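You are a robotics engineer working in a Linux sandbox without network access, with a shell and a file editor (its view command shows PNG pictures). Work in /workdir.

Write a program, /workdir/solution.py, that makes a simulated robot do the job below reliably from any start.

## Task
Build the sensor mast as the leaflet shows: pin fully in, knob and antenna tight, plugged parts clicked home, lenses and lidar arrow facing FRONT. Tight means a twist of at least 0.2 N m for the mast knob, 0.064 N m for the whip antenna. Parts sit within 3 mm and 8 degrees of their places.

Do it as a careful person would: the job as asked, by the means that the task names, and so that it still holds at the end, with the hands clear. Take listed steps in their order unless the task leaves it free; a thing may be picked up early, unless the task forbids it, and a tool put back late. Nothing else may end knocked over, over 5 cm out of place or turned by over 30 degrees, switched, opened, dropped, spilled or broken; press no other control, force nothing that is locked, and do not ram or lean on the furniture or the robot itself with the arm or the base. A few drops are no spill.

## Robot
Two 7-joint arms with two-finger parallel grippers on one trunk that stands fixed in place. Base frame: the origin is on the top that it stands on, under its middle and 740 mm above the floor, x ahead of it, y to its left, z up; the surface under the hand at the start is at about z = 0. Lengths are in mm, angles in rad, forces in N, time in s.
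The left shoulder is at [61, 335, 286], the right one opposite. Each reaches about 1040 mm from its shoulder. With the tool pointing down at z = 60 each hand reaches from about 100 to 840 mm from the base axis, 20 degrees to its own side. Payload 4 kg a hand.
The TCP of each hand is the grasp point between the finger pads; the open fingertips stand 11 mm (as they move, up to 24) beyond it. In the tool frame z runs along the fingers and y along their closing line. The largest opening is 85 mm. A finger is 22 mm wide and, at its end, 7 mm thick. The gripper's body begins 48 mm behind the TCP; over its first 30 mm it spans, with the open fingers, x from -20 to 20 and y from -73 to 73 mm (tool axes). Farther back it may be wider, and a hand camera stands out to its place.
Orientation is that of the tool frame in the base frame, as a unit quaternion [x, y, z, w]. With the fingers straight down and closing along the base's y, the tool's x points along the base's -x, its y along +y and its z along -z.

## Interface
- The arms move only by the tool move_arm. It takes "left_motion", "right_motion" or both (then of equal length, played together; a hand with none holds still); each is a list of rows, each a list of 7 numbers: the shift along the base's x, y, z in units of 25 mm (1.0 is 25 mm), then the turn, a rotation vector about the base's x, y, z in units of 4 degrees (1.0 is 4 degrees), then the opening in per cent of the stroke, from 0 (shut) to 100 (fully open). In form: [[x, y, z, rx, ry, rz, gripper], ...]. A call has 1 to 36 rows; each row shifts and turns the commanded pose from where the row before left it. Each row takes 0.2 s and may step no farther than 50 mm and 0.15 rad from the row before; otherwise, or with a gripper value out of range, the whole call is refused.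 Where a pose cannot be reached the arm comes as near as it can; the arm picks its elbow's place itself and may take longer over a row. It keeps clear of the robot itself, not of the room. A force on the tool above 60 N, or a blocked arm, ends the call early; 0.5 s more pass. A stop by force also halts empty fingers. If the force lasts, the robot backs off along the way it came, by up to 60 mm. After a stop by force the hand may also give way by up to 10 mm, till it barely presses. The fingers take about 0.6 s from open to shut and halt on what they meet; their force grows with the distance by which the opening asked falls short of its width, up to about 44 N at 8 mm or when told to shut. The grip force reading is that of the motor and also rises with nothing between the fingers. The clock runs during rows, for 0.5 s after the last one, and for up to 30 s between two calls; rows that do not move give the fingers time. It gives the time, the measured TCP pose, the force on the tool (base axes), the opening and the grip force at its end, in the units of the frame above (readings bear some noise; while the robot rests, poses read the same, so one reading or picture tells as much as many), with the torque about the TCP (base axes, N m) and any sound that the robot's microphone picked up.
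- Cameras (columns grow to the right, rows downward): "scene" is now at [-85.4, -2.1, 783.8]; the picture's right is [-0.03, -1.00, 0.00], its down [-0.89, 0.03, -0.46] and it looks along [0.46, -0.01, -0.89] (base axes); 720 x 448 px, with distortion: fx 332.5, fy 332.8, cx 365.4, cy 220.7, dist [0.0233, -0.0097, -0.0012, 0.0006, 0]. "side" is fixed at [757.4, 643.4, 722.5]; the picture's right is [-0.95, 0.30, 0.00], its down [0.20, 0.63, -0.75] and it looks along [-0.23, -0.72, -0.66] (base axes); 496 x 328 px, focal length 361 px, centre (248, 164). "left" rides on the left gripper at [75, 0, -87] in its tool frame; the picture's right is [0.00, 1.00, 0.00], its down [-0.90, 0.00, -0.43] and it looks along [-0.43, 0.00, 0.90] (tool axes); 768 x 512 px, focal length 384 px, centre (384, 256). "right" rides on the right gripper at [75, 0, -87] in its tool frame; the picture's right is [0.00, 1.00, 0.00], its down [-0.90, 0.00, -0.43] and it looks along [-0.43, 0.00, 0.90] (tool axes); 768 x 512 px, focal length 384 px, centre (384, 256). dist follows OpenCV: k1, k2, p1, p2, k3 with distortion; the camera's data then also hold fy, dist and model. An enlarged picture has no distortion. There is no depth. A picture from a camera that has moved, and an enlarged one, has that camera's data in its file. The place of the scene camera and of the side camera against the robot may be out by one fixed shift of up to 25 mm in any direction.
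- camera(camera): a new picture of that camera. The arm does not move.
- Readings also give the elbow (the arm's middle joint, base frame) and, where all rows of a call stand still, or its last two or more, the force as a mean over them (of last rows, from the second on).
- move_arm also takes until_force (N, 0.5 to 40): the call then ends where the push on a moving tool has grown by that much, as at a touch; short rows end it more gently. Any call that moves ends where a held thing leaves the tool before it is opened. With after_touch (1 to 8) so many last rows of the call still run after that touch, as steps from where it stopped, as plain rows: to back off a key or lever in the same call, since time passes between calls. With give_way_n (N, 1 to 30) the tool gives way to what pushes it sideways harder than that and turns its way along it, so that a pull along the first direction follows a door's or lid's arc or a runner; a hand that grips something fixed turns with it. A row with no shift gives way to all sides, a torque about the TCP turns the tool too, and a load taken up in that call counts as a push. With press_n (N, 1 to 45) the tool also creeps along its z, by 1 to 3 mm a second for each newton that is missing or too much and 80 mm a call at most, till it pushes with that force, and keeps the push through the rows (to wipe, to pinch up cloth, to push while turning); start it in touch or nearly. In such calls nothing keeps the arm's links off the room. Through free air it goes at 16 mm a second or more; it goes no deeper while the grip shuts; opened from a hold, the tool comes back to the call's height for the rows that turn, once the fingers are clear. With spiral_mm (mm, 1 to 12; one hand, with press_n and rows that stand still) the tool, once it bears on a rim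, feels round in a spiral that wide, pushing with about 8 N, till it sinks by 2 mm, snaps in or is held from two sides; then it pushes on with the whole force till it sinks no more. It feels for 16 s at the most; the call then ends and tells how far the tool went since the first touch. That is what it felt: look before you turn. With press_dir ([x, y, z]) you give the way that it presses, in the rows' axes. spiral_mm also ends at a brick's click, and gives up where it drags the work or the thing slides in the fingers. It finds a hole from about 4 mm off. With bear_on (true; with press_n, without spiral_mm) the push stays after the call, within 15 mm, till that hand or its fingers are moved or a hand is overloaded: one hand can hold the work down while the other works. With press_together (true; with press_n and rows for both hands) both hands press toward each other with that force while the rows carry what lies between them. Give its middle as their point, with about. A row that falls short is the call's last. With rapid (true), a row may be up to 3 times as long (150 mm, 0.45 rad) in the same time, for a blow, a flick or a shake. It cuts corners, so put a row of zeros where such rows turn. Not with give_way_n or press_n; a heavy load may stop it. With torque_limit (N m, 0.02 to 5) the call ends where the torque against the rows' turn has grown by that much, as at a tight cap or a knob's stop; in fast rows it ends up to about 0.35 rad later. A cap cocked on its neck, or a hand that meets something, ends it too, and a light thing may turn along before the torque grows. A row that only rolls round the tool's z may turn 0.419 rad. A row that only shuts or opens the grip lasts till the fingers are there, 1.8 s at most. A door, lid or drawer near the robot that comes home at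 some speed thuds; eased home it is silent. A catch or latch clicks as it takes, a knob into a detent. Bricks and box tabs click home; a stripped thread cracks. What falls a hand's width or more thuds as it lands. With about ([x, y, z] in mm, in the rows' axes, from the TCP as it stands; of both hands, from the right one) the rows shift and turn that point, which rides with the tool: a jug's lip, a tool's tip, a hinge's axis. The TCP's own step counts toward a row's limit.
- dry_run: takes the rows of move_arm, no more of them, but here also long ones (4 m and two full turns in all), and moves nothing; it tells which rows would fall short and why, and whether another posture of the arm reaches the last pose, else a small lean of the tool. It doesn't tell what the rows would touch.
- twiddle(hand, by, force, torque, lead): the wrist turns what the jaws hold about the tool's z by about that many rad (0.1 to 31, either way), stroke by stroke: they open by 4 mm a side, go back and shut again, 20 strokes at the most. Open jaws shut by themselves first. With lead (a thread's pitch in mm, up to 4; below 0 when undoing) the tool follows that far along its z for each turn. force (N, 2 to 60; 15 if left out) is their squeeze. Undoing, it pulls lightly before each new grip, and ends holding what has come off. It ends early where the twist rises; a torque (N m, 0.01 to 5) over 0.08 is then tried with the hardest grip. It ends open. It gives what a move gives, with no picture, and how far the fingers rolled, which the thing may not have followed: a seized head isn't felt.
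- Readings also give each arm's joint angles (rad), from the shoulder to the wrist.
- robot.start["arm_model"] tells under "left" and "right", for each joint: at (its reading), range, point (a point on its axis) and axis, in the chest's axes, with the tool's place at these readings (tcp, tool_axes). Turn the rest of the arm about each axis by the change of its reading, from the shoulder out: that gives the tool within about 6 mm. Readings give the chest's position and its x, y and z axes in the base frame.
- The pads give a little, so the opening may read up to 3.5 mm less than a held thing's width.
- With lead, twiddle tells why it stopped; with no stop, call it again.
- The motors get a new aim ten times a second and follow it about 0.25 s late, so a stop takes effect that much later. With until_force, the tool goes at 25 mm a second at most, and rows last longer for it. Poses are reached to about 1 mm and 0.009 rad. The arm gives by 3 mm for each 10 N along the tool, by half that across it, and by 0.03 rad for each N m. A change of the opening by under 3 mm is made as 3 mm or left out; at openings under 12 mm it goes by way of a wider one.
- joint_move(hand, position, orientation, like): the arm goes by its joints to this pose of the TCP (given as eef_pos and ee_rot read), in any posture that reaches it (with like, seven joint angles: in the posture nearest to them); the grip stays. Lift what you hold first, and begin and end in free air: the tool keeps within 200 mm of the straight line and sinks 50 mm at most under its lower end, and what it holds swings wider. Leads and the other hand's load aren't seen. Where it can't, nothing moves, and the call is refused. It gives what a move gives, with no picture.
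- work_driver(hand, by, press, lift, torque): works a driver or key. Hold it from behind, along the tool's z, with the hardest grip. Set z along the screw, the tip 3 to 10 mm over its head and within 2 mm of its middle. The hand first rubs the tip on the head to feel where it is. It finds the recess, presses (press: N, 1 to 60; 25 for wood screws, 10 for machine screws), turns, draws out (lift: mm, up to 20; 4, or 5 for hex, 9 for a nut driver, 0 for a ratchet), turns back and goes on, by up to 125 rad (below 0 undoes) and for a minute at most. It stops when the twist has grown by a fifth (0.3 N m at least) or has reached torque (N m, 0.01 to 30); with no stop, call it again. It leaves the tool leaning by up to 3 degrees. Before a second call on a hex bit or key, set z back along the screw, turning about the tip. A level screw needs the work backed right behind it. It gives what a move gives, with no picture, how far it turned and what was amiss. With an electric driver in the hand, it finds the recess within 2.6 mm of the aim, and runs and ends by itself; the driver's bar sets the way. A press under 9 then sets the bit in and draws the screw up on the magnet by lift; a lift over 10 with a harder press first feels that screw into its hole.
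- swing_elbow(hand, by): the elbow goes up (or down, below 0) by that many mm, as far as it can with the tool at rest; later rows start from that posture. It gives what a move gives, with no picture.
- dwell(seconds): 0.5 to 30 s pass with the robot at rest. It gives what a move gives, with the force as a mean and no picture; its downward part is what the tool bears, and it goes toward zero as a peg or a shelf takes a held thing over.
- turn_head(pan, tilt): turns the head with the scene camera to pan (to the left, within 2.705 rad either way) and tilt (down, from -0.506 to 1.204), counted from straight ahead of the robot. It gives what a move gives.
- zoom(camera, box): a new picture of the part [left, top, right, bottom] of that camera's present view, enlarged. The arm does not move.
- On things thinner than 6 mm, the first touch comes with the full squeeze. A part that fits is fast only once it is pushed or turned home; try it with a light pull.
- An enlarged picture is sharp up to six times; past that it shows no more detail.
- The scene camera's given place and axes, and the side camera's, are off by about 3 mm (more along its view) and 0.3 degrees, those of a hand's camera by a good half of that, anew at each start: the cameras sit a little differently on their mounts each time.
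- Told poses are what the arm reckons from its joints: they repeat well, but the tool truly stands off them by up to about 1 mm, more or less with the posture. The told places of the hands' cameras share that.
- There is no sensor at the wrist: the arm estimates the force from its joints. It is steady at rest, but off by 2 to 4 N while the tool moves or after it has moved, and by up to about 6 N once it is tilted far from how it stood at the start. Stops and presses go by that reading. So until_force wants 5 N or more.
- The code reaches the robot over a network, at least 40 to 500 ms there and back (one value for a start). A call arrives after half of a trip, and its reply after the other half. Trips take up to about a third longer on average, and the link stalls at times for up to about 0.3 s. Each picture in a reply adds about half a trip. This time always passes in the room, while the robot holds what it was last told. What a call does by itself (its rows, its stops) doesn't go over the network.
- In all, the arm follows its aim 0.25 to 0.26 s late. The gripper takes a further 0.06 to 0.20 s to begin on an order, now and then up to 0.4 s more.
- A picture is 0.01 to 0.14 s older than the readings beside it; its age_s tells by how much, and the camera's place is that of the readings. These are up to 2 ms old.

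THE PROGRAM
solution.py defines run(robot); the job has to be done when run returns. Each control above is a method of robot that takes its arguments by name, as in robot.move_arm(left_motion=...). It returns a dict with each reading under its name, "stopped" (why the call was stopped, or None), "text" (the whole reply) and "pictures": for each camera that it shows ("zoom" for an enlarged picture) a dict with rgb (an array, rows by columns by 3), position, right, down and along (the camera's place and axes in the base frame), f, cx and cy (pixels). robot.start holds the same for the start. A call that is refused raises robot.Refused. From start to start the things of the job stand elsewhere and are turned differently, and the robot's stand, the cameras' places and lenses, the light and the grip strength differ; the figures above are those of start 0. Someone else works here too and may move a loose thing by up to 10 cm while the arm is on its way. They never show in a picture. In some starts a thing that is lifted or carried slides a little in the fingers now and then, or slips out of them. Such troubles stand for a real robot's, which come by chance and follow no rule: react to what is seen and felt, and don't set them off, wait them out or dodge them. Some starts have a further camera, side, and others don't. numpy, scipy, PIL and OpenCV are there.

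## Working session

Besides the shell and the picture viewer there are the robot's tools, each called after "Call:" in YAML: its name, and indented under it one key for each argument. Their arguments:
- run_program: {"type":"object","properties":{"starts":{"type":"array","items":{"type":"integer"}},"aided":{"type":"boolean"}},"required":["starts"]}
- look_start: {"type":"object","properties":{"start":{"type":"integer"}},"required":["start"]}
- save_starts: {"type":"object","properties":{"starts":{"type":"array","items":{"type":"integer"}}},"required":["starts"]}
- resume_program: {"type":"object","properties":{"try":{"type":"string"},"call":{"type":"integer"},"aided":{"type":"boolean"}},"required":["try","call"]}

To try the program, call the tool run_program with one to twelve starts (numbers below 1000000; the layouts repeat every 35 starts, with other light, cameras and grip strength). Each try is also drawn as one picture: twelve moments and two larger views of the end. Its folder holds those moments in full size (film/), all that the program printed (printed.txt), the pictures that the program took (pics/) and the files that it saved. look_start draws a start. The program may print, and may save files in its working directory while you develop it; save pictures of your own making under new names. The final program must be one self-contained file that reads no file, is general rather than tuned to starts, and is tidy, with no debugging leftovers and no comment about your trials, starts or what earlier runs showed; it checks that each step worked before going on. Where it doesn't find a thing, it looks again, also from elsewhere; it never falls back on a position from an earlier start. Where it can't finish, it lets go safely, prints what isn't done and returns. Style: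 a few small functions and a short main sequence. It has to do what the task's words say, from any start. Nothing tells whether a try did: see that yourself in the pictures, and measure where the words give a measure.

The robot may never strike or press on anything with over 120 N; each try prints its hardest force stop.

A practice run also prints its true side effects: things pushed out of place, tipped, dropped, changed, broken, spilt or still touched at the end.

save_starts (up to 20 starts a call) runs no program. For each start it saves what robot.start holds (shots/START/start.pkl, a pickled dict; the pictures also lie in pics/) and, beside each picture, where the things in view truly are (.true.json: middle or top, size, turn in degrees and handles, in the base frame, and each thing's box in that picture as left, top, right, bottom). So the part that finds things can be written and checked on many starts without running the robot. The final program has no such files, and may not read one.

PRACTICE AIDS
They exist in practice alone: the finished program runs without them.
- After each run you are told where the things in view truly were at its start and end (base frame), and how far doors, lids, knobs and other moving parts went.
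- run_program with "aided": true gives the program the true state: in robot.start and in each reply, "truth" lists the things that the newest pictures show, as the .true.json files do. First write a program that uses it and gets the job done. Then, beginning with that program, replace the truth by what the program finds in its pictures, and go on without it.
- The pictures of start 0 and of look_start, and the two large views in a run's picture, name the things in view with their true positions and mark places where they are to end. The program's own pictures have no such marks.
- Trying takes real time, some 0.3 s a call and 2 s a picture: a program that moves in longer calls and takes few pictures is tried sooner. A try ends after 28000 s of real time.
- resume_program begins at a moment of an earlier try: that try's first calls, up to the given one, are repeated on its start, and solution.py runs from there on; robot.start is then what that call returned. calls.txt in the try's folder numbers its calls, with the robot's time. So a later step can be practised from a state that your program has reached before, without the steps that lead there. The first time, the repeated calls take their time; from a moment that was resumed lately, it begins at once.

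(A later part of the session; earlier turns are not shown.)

```bash
cd /workdir && ls && wc -l src/*.py && cat build.sh dev_wrap.py
```

```text
base.py
build.sh
chk.py
dev_basic.py
dev_collect.py
dev_wrap.py
dims.py
im.py
lib.py
mont.py
mz.py
pics
rect.py
replay.py
runs
shots
solution.py
src
st.py
start0
summ.py
t.py
t1.py
t2.py
t3.py
t4.py
t5.py
v
   86 src/a_geom.py
  136 src/b_shape.py
  145 src/c_kit.py
   68 src/d_chain.py
  139 src/e_fit.py
  120 src/f_sight.py
  214 src/g_hand.py
  158 src/h_bench.py
  139 src/i_plan.py
  148 src/j_job.py
 1353 total
#!/bin/sh
# build.sh [final]
cd /workdir; if [ "$1" = final ]; then cat src/*.py > solution.py; else cat src/*.py dev_wrap.py > solution.py; fi; python3 -c "compile(open('solution.py').read(),'s','exec')"; wc -l solution.py


# ---- DEV WRAPPER (not in final)
import pickle as _pk, time as _tm, traceback as _tb, builtins as _bi, zlib as _zl, os as _os
_run=run; _LOG=[]; _IMS=[]; _B=[None]
_NAMES={'square mast':'mast','lock pin':'pin','sensor deck':'deck','mast knob':'knob','whip antenna':'antenna','mast lidar':'lidar','status beacon':'beacon','position receiver':'receiver','head lamp':'lamp','mast camera':'camera'}
def _f(a,n=1): return '['+' '.join(f'{x:.{n}f}' for x in np.ravel(a))+']'
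def _log(*a): _LOG.append(' '.join(map(str,a)))
def print(*a): _log('PRINT',*a)
class _Rec:
    def __init__(s,r): s.r=r; s.start=r.start; s.Refused=r.Refused; s.calls=[]; s.n=0
    def __getattr__(s,name):
        def call(**k):
            s.n+=1
            try: rep=getattr(s.r,name)(**k)
            except s.r.Refused as e: s.calls.append((name,k,str(e))); _log(f'#{s.n} {name} REFUSED',e); raise
            s.calls.append((name,k,{**rep,'pictures':{c:{**p,'rgb':cv2.imencode('.png',p['rgb'])[1]} for c,p in (rep.get('pictures') or {}).items()}} if not hasattr(s.r,'replay') else None))
            h=k.get('hand') or ('left' if 'left_motion' in k else 'right' if 'right_motion' in k else None)
            if h:
                rows=np.array(k.get(h+'_motion',[[0]*7])); o={a:(b if not isinstance(b,list) else _f(b)) for a,b in k.items() if a not in('hand','position','orientation','like',h+'_motion')}
                ex={a:b for a,b in rep.items() if a not in s.start and a!='truth' and 'allow' not in a}
                _log(f"  #{s.n} t{rep['time']:.0f} {h[0]} {name[:5]}",_f(rows[:,:3].sum(0)*25) if name=='move_arm' else '',o or '','p',_f(rep[h+'_eef_pos']),'F',_f(rep[h+'_ft_force'],0),'w',rep[h+'_grip_width'],(rep['stopped'] or '')[:150],ex or '')
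            return rep
        return call
def _draw(shape,at,v,t,size=220):
    im=(255*(v.rgb[:,:,::-1]/255)**.7).astype('u1').copy()
    p,_=shape.edges_seen(place(inverse(at)@v.camera)); p=carry(at,p); px=v.project(p[v.sees(p)]) if len(p) else []
    if len(px)<3: px=np.array([[0,0],[768,512.]])
    c=(px.min(0)+px.max(0))/2; r=(px.max(0)-px.min(0)).max()*.62; k=size/2/r
    im=cv2.warpAffine(cv2.GaussianBlur(im,(0,0),max(.1,.4/k)),np.array([[k,0,size/2-k*c[0]],[0,k,size/2-k*c[1]]]),(size,size))
    for x,y in (px-c)*k+size/2: cv2.circle(im,(int(round(x)),int(round(y))),0,(255,0,255),-1)
    cv2.putText(im,t,(3,12),0,.4,(0,0,0),3); cv2.putText(im,t,(3,12),0,.4,(0,255,255),1); _IMS.append(im)
import sys as _sys
def _name(shape): return next((k for k,v in globals().items() if v is shape),'?').lower()
def _wrapfit(f):
    def g(shape,at,views,*a,**k):
        out=f(shape,at,views,*a,**k); who=_sys._getframe(1).f_code.co_name
        if who not in('best_fit','<listcomp>','recognise','calibrate'):
            sh=getattr(shape,'shape',shape); a0=np.array(at).reshape(-1,4,4)[0]; m=np.mean(out[1]); d=gap(a0,out[0]); R=k.get('axes',np.eye(3))
            _log(f'   fit{len(_IMS)} {who} {_name(sh)} m{m:.2f} n{np.size(out[1])} d',_f(d[:3]@R),_f(d[3:]@R/DEG),'mid',_f(place(out[0]@shift(sh.middle))),'tilt',_f(np.arccos(np.clip(out[0][2,2],-1,1))/DEG,0))
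            for v in views[:2]: _draw(sh,out[0],v,f'{len(_IMS)} {who[:7]} {_name(sh)} {m:.2f}')
        return out
    return g
fit,best_fit,recognise=map(_wrapfit,(fit,best_fit,recognise))
_plan=plan
def plan(bench,part,*a,**k):
    t=_tm.process_time(); m=_plan(bench,part,*a,**k); _B[0]=bench
    tl=lambda T:round(np.arccos(np.clip(-T[2,2],-1,1))/DEG)
    _log(f'PLAN {part.kind.name} cost {m.cost:.1f}',*((m.hand.name,'ASIDE'*m.aside,'w',m.width,'tilts',tl(part.at@m.twin@m.grip),tl(m.target@m.grip),'tip',_f(place(m.grip@shift(tip(m.width)*Z)),0)) if m.hand else ()),f'cpu {_tm.process_time()-t:.1f}'); return m
_stock=take_stock
def take_stock(bench,views):
    _stock(bench,views); _log('STOCK',len(views),*[p.kind.name+(_f(p.middle,0) if p.at is not None else ' NONE') for p in bench.loose()])
def run(robot):
    r=_Rec(robot)
    try: _run(r)
    except Exception as e: _log('CRASH',repr(e),'\n'+''.join(_tb.format_tb(e.__traceback__)[-4:]))
    open('log.txt','w').write('\n'.join(_LOG)+'\n'); _pk.dump(_IMS,open('ims.pkl','wb'))
    if not hasattr(robot,'replay'): _pk.dump((robot.start,r.calls),open('rec.pkl','wb'))
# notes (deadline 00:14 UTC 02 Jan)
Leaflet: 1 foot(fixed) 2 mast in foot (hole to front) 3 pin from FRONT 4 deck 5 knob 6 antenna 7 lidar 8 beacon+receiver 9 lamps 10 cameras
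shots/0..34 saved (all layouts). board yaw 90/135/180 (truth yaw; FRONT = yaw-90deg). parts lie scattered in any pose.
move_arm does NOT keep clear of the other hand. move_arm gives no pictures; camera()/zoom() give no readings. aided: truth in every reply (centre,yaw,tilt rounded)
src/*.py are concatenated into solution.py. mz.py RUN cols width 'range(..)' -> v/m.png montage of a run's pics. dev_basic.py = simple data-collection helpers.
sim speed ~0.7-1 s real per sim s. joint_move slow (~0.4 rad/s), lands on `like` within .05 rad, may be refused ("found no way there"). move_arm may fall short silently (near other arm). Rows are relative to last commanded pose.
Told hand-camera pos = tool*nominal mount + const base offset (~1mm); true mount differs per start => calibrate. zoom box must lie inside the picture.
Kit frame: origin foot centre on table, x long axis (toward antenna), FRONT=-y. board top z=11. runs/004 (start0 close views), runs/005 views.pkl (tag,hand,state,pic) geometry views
Gripper (tool frame, w=opening): tip z=11+sqrt(57^2-(w/2-5.5)^2)-43.4; pad y w/2..+6.5, z tip-37.5..tip, x+-11; backing to w/2+13.5 from tip-6.5, x+-8; knuckle z tip-38..-56 y to w/2+32 x+-13.5;
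 coupler (w/2+25,tip-50)->(w85:63,-88; w51:62,-77; w0:56,-64) r7; inner link x+-19.5 z-35..-83; palm z=-49; base r38 z-100..-150; box x-55..-30 z-83..-120 y+-17; cam x65..97 z-82..-113 y+-12; module x..78 z-135..-170 y+-46
Rests (kit frame, rails 30x9 z11..21): (+-310,-100),(+-225,-100) dy9.6; beacon (190,-15) 10.5; receiver (290,85) 12.6; lidar (175,80) 46 long 10.7; pin (120,-75) 32x8 to z29,(120,-116) 30x8 to 19; mast stand 44x44 (-135,-100); knob home (-135,-35); antenna (290,-10); deck centre (-238,78); board centre (0,-5) 720x320; table front edge ~25mm beyond board
```

```bash
cd /workdir && cat src/a_geom.py src/b_shape.py src/c_kit.py
```

```text
"""Builds the sensor mast: finds each part with the hand cameras, plans a grip and fits it."""
import contextlib
import itertools
from dataclasses import dataclass
from functools import cached_property, lru_cache, reduce

import cv2
import numpy as np
from scipy.spatial import ConvexHull
from scipy.spatial.transform import Rotation

# ------------------------------------------------------------------ poses (4 x 4, mm)

X, Y, Z = np.eye(3)
DEG = np.pi / 180


def pose(rotation=np.eye(3), position=(0, 0, 0)):
    out = np.zeros(np.broadcast_shapes(np.shape(rotation)[:-2], np.shape(position)[:-1]) + (4, 4))
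    out[..., :3, :3], out[..., :3, 3], out[..., 3, 3] = rotation, position, 1
    return out


def shift(vector):
    return pose(position=vector)


def over(x, y, z=0):
    return shift([x, y, z])


def turn(axis, degrees):
    return pose(Rotation.from_rotvec(np.multiply.outer(np.multiply(degrees, DEG), axis)).as_matrix())


def inverse(a):
    return np.linalg.inv(a)


def carry(a, points):
    return points @ np.swapaxes(a[..., :3, :3], -1, -2) + a[..., None, :3, 3]


def place(a):
    return a[..., :3, 3]


def length(vectors):
    return np.sqrt(np.sum(np.square(vectors), axis=-1))


def unit(vectors):
    return vectors / np.maximum(length(vectors), 1e-9)[..., None]


def between(points, low, high):
    inside = (points > low) & (points < high)
    return inside[..., 0] & inside[..., 1] & inside[..., -1]


def gap(a, b):
    """The shift and the turn, in base axes, that lead from pose a to pose b."""
    spin = b[..., :3, :3] @ np.swapaxes(a[..., :3, :3], -1, -2)
    spin = Rotation.from_matrix(spin.reshape(-1, 3, 3)).as_rotvec().reshape(spin.shape[:-1])
    return np.concatenate([place(b) - place(a), spin], axis=-1)


def nudge(a, step):
    """Pose a after a shift and a turn about its own origin, both in base axes."""
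    step = np.asarray(step, float)
    return pose(Rotation.from_rotvec(step[..., 3:]).as_matrix() @ a[..., :3, :3], place(a) + step[..., :3])


def product(*poses):
    """Every chain of one pose from each of the given sets."""
    return reduce(lambda a, b: (a.reshape(-1, 1, 4, 4) @ b).reshape(-1, 4, 4), poses)


def grid(xs, ys, z=0):
    return np.stack(np.broadcast_arrays(*np.meshgrid(xs, ys), z), -1).astype(float)


LEANS = turn(Z, np.arange(120) * 137.508) @ turn(Y, np.arccos(np.linspace(1, -1, 120)) / DEG)
DIRECTIONS = LEANS[:, :3, 2]


# ------------------------------------------------------------------ shapes

def ring(z, half_x, half_y=None, radius=0):
    """The outline of a rounded rectangle at height z, or of a circle where one size is given."""
    steps = np.linspace(0, 90, 7 if half_y is None else 5 if radius else 1)
    if half_y is None:
        half_y = radius = half_x
    angles = np.add.outer([0, 90, 180, 270], steps).ravel() * DEG
    corners = np.repeat([[1, 1], [-1, 1], [-1, -1], [1, -1]], len(steps), 0) * [half_x - radius, half_y - radius]
    return np.c_[corners + radius * np.c_[np.cos(angles), np.sin(angles)], np.full(len(angles), z)]


def solid(paint, *rings, at=np.eye(4)):
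    """A convex piece that spans the given rings."""
    return paint, ConvexHull(carry(at, np.vstack([ring(*sizes) for sizes in rings])))


def prism(paint, low, high, *sizes, at=np.eye(4)):
    return solid(paint, (low, *sizes), (high, *sizes), at=at)


def mouth(at, chamfer, *sizes):
    """The rims of a chamfered hole, as edges: start, end and the normals on their two sides."""
    outer, inner = ring(0, *np.add(sizes, chamfer)), ring(-chamfer, *sizes)
    slope = unit(np.cross(Z, unit(np.roll(outer, -1, 0) - outer)) + Z)
    rims = [(outer, slope * 0 + Z), (inner, slope)][:2 if chamfer else 1]
    return np.vstack([np.stack([carry(at, rim), carry(at, np.roll(rim, -1, 0)), *[normal @ at[:3, :3].T] * 2], 1)
                      for rim, normal in rims])


def hull_edges(hull):
    face, corner = np.nonzero(hull.neighbors > np.arange(hull.nsimplex)[:, None])
    ends = [hull.points[hull.simplices[face, (corner + k) % 3]] for k in (1, 2)]
    edges = np.stack([*ends, hull.equations[face, :3], hull.equations[hull.neighbors[face, corner], :3]], 1)
    return edges[length(edges[:, 2] - edges[:, 3]) > 0.01]


def edge_samples(edges, spacing):
    """Points spread evenly along edges, each with its edge's direction and two normals."""
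    run = np.r_[0, np.cumsum(length(edges[:, 1] - edges[:, 0]))]
    where = np.interp(np.arange(0.1, run[-1], spacing), run, np.arange(len(run)))
    start, end, left, right = np.swapaxes(edges[where.astype(int)], 0, 1)
    return np.stack([start + (end - start) * (where % 1)[:, None], unit(end - start), left, right], 1)


def hull_skin(hull, spacing):
    """Points spread evenly over a convex piece, with their normals."""
    a, b, c = np.swapaxes(hull.points[hull.simplices], 0, 1)
    area = np.cumsum(length(np.cross(b - a, c - a))) / 2
    index = np.arange(max(4, int(area[-1] / spacing ** 2))) + 0.5
    face = np.searchsorted(area, index / len(index) * area[-1])
    u, v = np.sqrt(index * 0.7549 % 1)[:, None], (index * 0.5698 % 1)[:, None]
    return a[face] * (1 - u) + b[face] * u * (1 - v) + c[face] * u * v, hull.equations[face, :3]


class Shape:
    """Convex pieces and hole mouths, with sample points on their skin and along their edges."""

    def __init__(self, solids, mouths=(), spacing=2.5):
        self.pieces = [(np.unique(hull.equations.round(5), axis=0), hull.min_bound, hull.max_bound)
                       for _, hull in solids]
        self.corners = np.vstack([hull.points for _, hull in solids])
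        self.middle = (self.corners.min(0) + self.corners.max(0)) / 2
        self.radius = length(self.corners - self.middle).max()
        self.solids, self.spacing = solids, spacing

        skins = [hull_skin(hull, spacing) for _, hull in solids]
        paints = np.concatenate([[paint] * len(points) for (paint, _), (points, _) in zip(solids, skins)])
        points, normals = (np.vstack(column) for column in zip(*skins))
        outside = self.distance(points + 0.05 * normals) > 0
        self.skin, self.normals, self.paints = points[outside], normals[outside], paints[outside]

        creases = edge_samples(np.vstack([hull_edges(hull) for _, hull in solids]), spacing / 2)
        self.edges = np.vstack([creases[self.distance(creases[:, 0]) > -0.05]]
                               + [edge_samples(rims, spacing / 3) for rims in mouths])
        self.sunk = np.maximum(0, -self.distance(self.edges[:, 0]))

    def distance(self, points, within=40):
        """About how far points lie outside the shape: negative inside it, and `within` at the most."""
        out = np.full(len(points), float(within))
        index = np.flatnonzero(between(points, self.corners.min(0) - within, self.corners.max(0) + within))
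        points = points[index]
        for faces, low, high in self.pieces:
            near = between(points, low - within, high + within)
            if near.any():
                by_faces = (faces[:, :3] @ points[near].T + faces[:, 3:]).max(0)
                by_box = length(points[near] - np.clip(points[near], low, high))
                by_both = np.where(by_box > 0, np.maximum(by_faces, by_box), by_faces)
                out[index[near]] = np.minimum(out[index[near]], by_both)
        return out

    def hides(self, eye, points):
        """Which points the shape hides from the eye; a piece never hides what lies within it."""
        hidden = np.zeros(len(points), bool)
        for faces, _, _ in self.pieces:
            here, there = faces[:, :3] @ points.T + faces[:, 3:] + 0.03, faces[:, :3] @ eye[:, None] + faces[:, 3:]
            crossing = here / (here - there + 1e-12)
            enters = np.where(here > 0, np.where(there < 0, crossing, 2), 0).max(0)
            leaves = np.where((here <= 0) & (there > 0), crossing, 1).min(0)
            hidden |= (enters > 0) & (enters < leaves)
        return hidden

    def edges_seen(self, eye):
        """Points and directions of the outline, the creases and the rims that an eye sees."""
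        points, along, left, right = np.swapaxes(self.edges, 0, 1)
        sight = unit(eye - points)
        a, b, bend = np.sum(sight * left, 1), np.sum(sight * right, 1), np.sum(left * right, 1)
        seen = np.flatnonzero((a * b < 0) | (np.maximum(a, b) > 0.15) & ((bend < 0.8) | (bend > 0.99999)))
        seen = seen[~self.hides(eye, points[seen] + 1.5 * self.sunk[seen, None] * left[seen])]
        return points[seen], along[seen]

    @cached_property
    def rough(self):
        return Shape(self.solids, spacing=2 * self.spacing)

    @cached_property
    def lies(self):
        """The ways in which the shape can rest on a level top, with its middle over the origin."""
        faces = ConvexHull(self.corners - self.middle).equations
        faces = faces[np.argsort(-faces[:, 3])]
        faces = faces[~np.triu(faces[:, :3] @ faces[:, :3].T > 0.97, 1).any(0)]
        spins = [Rotation.align_vectors([-Z], [face[:3]])[0].as_matrix() for face in faces]
        return pose(spins, -faces[:, 3:] * Z) @ shift(-self.middle)

    @cached_property
    def uncovered(self):
        eyes = self.middle + (250 + 2 * self.radius) * DIRECTIONS
        return np.array([~self.hides(eye, self.skin) | (self.normals @ (eye - self.middle) < 0) for eye in eyes])

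    def skin_seen(self, eyes):
        """The solid angle under which each eye sees each skin point."""
        sights = unit(eyes - self.middle)
        spread = sights * np.square(self.spacing / length(eyes - self.middle))[:, None]
        return np.maximum(0, np.float32(spread @ self.normals.T)) * self.uncovered[np.argmax(sights @ DIRECTIONS.T, 1)]


# ------------------------------------------------------------------ the kit and the gripper
# Each part has its origin where it seats, z up and its front toward -y. The kit's origin lies on
# the table under the middle of the foot.

BOARD_PAINT, MAT, WOOD, BLACK, GREY, WHITE, STEEL, BRASS, YELLOW, ORANGE, RED, GREEN, BLUE, GLASS, PAPER = range(15)
BOARD_TOP, FOOT_TOP, SOCKET_TOP = 11, 23, 61


def facing(y, z):
    return over(0, y, z) @ turn(X, 90)


def peg(paint, *sizes, at=np.eye(4)):
    return solid(paint, (0, *sizes), (-5.3, *sizes), (-7, *np.subtract(sizes, 1.2)), at=at)


def rails(x, y, half_length, apart):
    return [prism(WOOD, BOARD_TOP, 20, half_length, 4.5, at=over(x, y + side)) for side in (-apart, apart)]


MAST_STAND = over(-135, -100, BOARD_TOP)
BOARD = Shape([prism(BOARD_PAINT, 0, BOARD_TOP, 359, 159, 12, at=over(0, -5))], spacing=24)
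LABEL = Shape([prism(WHITE, 0, BOARD_TOP, 55, 10, at=over(0, -152))], spacing=24)
RESTS = Shape([rail for x in (-310, -225, 225, 310) for rail in rails(x, -100, 15, 9.5)]
              + rails(190, -15, 15, 10.5) + rails(290, 85, 15, 12.5) + rails(175, 80, 23, 10.5)
              + [prism(WOOD, BOARD_TOP, 25, 4.5, 45, at=over(x, 78)) for x in (-298, -178)]
              + [prism(WOOD, BOARD_TOP, 29, 16, 4, at=over(120, -75)),
                 prism(WOOD, BOARD_TOP, 19, 15, 4, at=over(120, -116)),
                 prism(WOOD, 0, 10, 22, 22, at=MAST_STAND)], spacing=6)
FOOT = Shape([prism(GREY, BOARD_TOP, FOOT_TOP, 70, 60, 12), prism(GREY, FOOT_TOP, SOCKET_TOP, 18.7, 18.7),
              prism(WHITE, FOOT_TOP, FOOT_TOP + 0.1, 18, 7, at=over(36, -34))],
             [mouth(over(0, 0, SOCKET_TOP), 2, 12.7, 12.7), mouth(facing(-18.7, 39), 1.5, 3.4)], 4)
FOOT_ON_BOARD = Shape(FOOT.solids + [prism(BOARD_PAINT, 10, BOARD_TOP, 100, 95)], spacing=7)
LEAFLET = Shape([prism(PAPER, 2, 303, 210, 2, at=over(0, -95) @ turn(X, -30)), prism(PAPER, 0, 4, 150, 95),
                 *[(PAPER, ConvexHull([[x + side, y, z] for side in (-2, 2) for y, z in ((-90, 0), (90, 0), (20, 190))]))
                   for x in (-110, 110)]], spacing=20)
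MAST = Shape([solid(STEEL, (0, 11.5, 11.5), (1.5, 12.5, 12.5), (80.5, 12.5, 12.5), (82, 11.5, 11.5)),
              solid(STEEL, (82, 3.9), (108.5, 3.9), (110, 3))],
             [mouth(turn(Z, side) @ facing(-12.5, 16), 1, 3.3) for side in (0, 180)], 3.5)
PIN = Shape([prism(RED, 0, 20, 8.4), solid(STEEL, (0, 2.9), (-39, 2.9), (-43, 1.5))], spacing=2)
DECK = Shape([prism(WHITE, -8, 0, 106, 60, 12, at=over(0, 12)), prism(WHITE, 0, 12, 16), prism(GREY, -18, -8, 18, 18),
              prism(BRASS, 0, 3, 6, at=over(88, 52)), prism(STEEL, 3, 11.5, 2.9, at=over(88, 52))],
             [mouth(over(x, y), 1, *sizes) for x, y, *sizes in (
                 (-82, -29, 10.2, 4.2), (82, -29, 10.2, 4.2), (-40, -31, 5.2, 4.2), (40, -31, 5.2, 4.2),
                 (-74, 40, 7.2, 7.2), (52, 28, 5.2), (-14, 45, 4.2), (14, 45, 2.7))]
             + [mouth(over(0, 0, 12), 1, 4.3)], 6)
KNOB = Shape([prism(BRASS, 0, 11, 8.5), prism(BLUE, 11, 24, 14.3)], [mouth(over(0, 0, 24), 0, 4.2)], 2.2)
ANTENNA = Shape([prism(BRASS, 0, 12, 8.2), solid(BLACK, (12, 8.2), (36, 8.2), (42, 4.3)),
                 solid(BLACK, (42, 4.3), (70, 3.4), (72, 2))])
LIDAR = Shape([prism(GREY, 0, 17, 23.9), prism(BLACK, 17, 38, 22.4), solid(GREY, (38, 23.1), (42, 23.1), (43, 17)),
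               peg(STEEL, 4, at=over(-14, 0)), peg(STEEL, 2.5, at=over(14, 0)),
               (WHITE, ConvexHull([[x, y, z] for x, y in ((-9, 5), (9, 5), (0, -16)) for z in (43, 43.1)]))],
              spacing=3.2)
BEACON = Shape([peg(BLACK, 4.9), prism(BLACK, 0, 12, 11.2),
                solid(ORANGE, (12, 10.9), (31, 10.9), (37, 8.8), (41, 4.5))], spacing=2.2)
RECEIVER = Shape([peg(BLACK, 7, 7), prism(GREEN, 0, 15, 20.9, 20.9, 9), prism(GREEN, 15, 19, 16.9, 16.9, 9)],
                 spacing=3)
LAMP = Shape([peg(BLACK, 5, 4), prism(YELLOW, 0, 29, 11, 10, 3), prism(STEEL, 0, 5, 8.8, at=facing(-10, 16.3))],
             spacing=2.2)
CAMERA = Shape([peg(BLACK, 10, 4), prism(BLACK, 0, 35, 18, 13, 4), prism(BLACK, 0, 12, 10, at=facing(-13, 19.5)),
                prism(STEEL, 7.5, 9, 10.7, at=facing(-13, 19.5)), prism(GLASS, 12, 12.1, 7.6, at=facing(-13, 19.5)),
                prism(BLACK, 6, 29, 13, 0.6, at=over(0, 13.5))], spacing=2.8)


@dataclass(eq=False)
class Kind:
    """A kind of part: how it is spotted, gripped, set down and fitted."""
    name: str
    shape: Shape
    marks: tuple  # the paints by which it is spotted
    blot: float  # the radius of the patch that they show
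    twins: int  # how many turns about its z look the same and fit the same
    pinches: list  # middle, closing line and width of each place where it can be held
    soles: tuple  # the sides on which it may be set down
    heights: tuple = (25,)  # about how far over the table its patch may lie
    depth: float = 7  # how far it goes into its seat
    pitch: float = 0  # of its thread
    torque: float = 0  # with which it is tightened

    @cached_property
    def heart(self):
        return self.shape.skin[np.isin(self.shape.paints, self.marks)].mean(0)

    @cached_property
    def turns(self):
        return turn(Z, np.arange(self.twins) * 360 / self.twins)


def all_round(z, width):
    return [(z * Z, spin[:3, 0], width) for spin in turn(Z, np.arange(0, 180, 15))]


ROUND = 24
KINDS = {kind.name: kind for kind in (
    Kind("deck", DECK, (WHITE,), 58, 1, all_round(6, 32), (-Z,), depth=38),
    Kind("pin", PIN, (RED,), 9, ROUND, [(14 * Z, X, 17)], (Y,), depth=43),
    Kind("knob", KNOB, (BLUE,), 13, ROUND, [(17 * Z, X, 29)], (-Z, Y), depth=8, pitch=1.25, torque=0.3),
    Kind("beacon", BEACON, (ORANGE,), 12, ROUND, [(20 * Z, X, 22)], (Y,)),
    Kind("receiver", RECEIVER, (GREEN,), 20, 4, [(8 * Z, X, 42)], (-Z, Y)),
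    Kind("lamp", LAMP, (YELLOW,), 12, 1, [(17 * Z, X, 22), (17 * Z - 2.5 * Y, Y, 25), (11 * Z, Z, 36)], (Y, X, -X)),
    Kind("lidar", LIDAR, (GREY, WHITE), 24, 1, all_round(17, 48), (-Z, Y), heights=(50,)),
    Kind("camera", CAMERA, (BLACK,), 17, 1, [(19 * Z, X, 36), (19.5 * Z - 5.5 * Y, Y, 39), (14 * Z, Z, 42)],
         (-Z, Y, X, -X), heights=(35,)),
    Kind("antenna", ANTENNA, (BLACK,), 8, ROUND, [(25 * Z, X, 16.5)], (-Z,), (18, 42), 8.5, pitch=1, torque=0.1),
    Kind("mast", MAST, (STEEL,), 12, 2, [(68 * Z, X, 25), (68 * Z, Y, 25)], (-Z, X, Y), (32, 93), depth=38))}

DECK_SEAT = over(0, 0, FOOT_TOP + 90)
# The leaflet's steps in their order: the part, what takes it, and its seat there.
STEPS = [("mast", "foot", over(0, 0, FOOT_TOP)), ("pin", "foot", facing(-18.7, 39)), ("deck", "foot", DECK_SEAT),
         ("knob", "deck", over(0, 0, 12)), ("antenna", "deck", over(88, 52, 3)), ("lidar", "deck", over(0, 45)),
         ("beacon", "deck", over(52, 28)), ("receiver", "deck", over(-74, 40)),
         ("lamp", "deck", over(-40, -31)), ("lamp", "deck", over(40, -31)),
         ("camera", "deck", over(-82, -29)), ("camera", "deck", over(82, -29))]

FULL_OPENING = 85.2
TRUNK = Shape([prism(GREY, 0, 345, 55, at=over(60, y)) for y in (-330, 330)]
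              + [prism(GREY, 0, 140, 54), prism(GREY, 60, 850, 75, 45, at=over(-90, 0))], spacing=80)
MOUNT = pose(np.transpose([[0, 1, 0], [-0.9028, 0, -0.4301], [-0.4301, 0, 0.9028]]), [75, 0, -87.2])
PALM = Shape([solid(BLACK, (-49, 20, 22), (-80, 20, 42), (-100, 20, 40)), prism(BLACK, -170, -100, 39),
              prism(BLACK, -120, -83, 13, 17, at=over(-43, 0)), prism(BLACK, -115, -82, 28, 13, at=over(69, 0)),
              prism(BLACK, -170, -135, 22, 46, at=over(57, 0))], spacing=14)


def tip(opening):
    """How far the fingertips stand beyond the TCP."""
    return np.sqrt(57 ** 2 - (opening / 2 - 5.5) ** 2) - 32.3


def pads(opening):
    outline = [*ring(0, 10.85, 18.65, 5)[:10, :2], (-10.85, -18.65), (10.85, -18.65)]
    return [(BLACK, ConvexHull([[x, side * (opening / 2 + y), z + tip(opening) - 18.6] for x, z in outline
                                for y in layer])) for side in (-1, 1) for layer in ((0, 1.4), (1.4, 6.5))]


@lru_cache(64)
def fingers(opening):
    """The pads, their backs and the links that carry them."""
    y, z = opening / 2, tip(opening)
    plates = ((8, [(y + 6, z - 6), (y + 13.5, z - 8), (y + 13.5, z - 40), (y + 6, z - 40)]),
              (14, [(y + 2, z - 38), (y + 30, z - 44), (64 + y / 7, -62 - y * 0.65), (30, -85), (y + 2, z - 50)]),
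              (19.5, [(y * 0.7, z - 58), (y * 0.7 + 16, z - 58), (22, -83), (5, -83)]))
    return Shape(pads(opening) + [(BLACK, ConvexHull([[x, side * a, b] for x in (-half, half) for a, b in outline]))
                                  for half, outline in plates for side in (-1, 1)], spacing=11)
```

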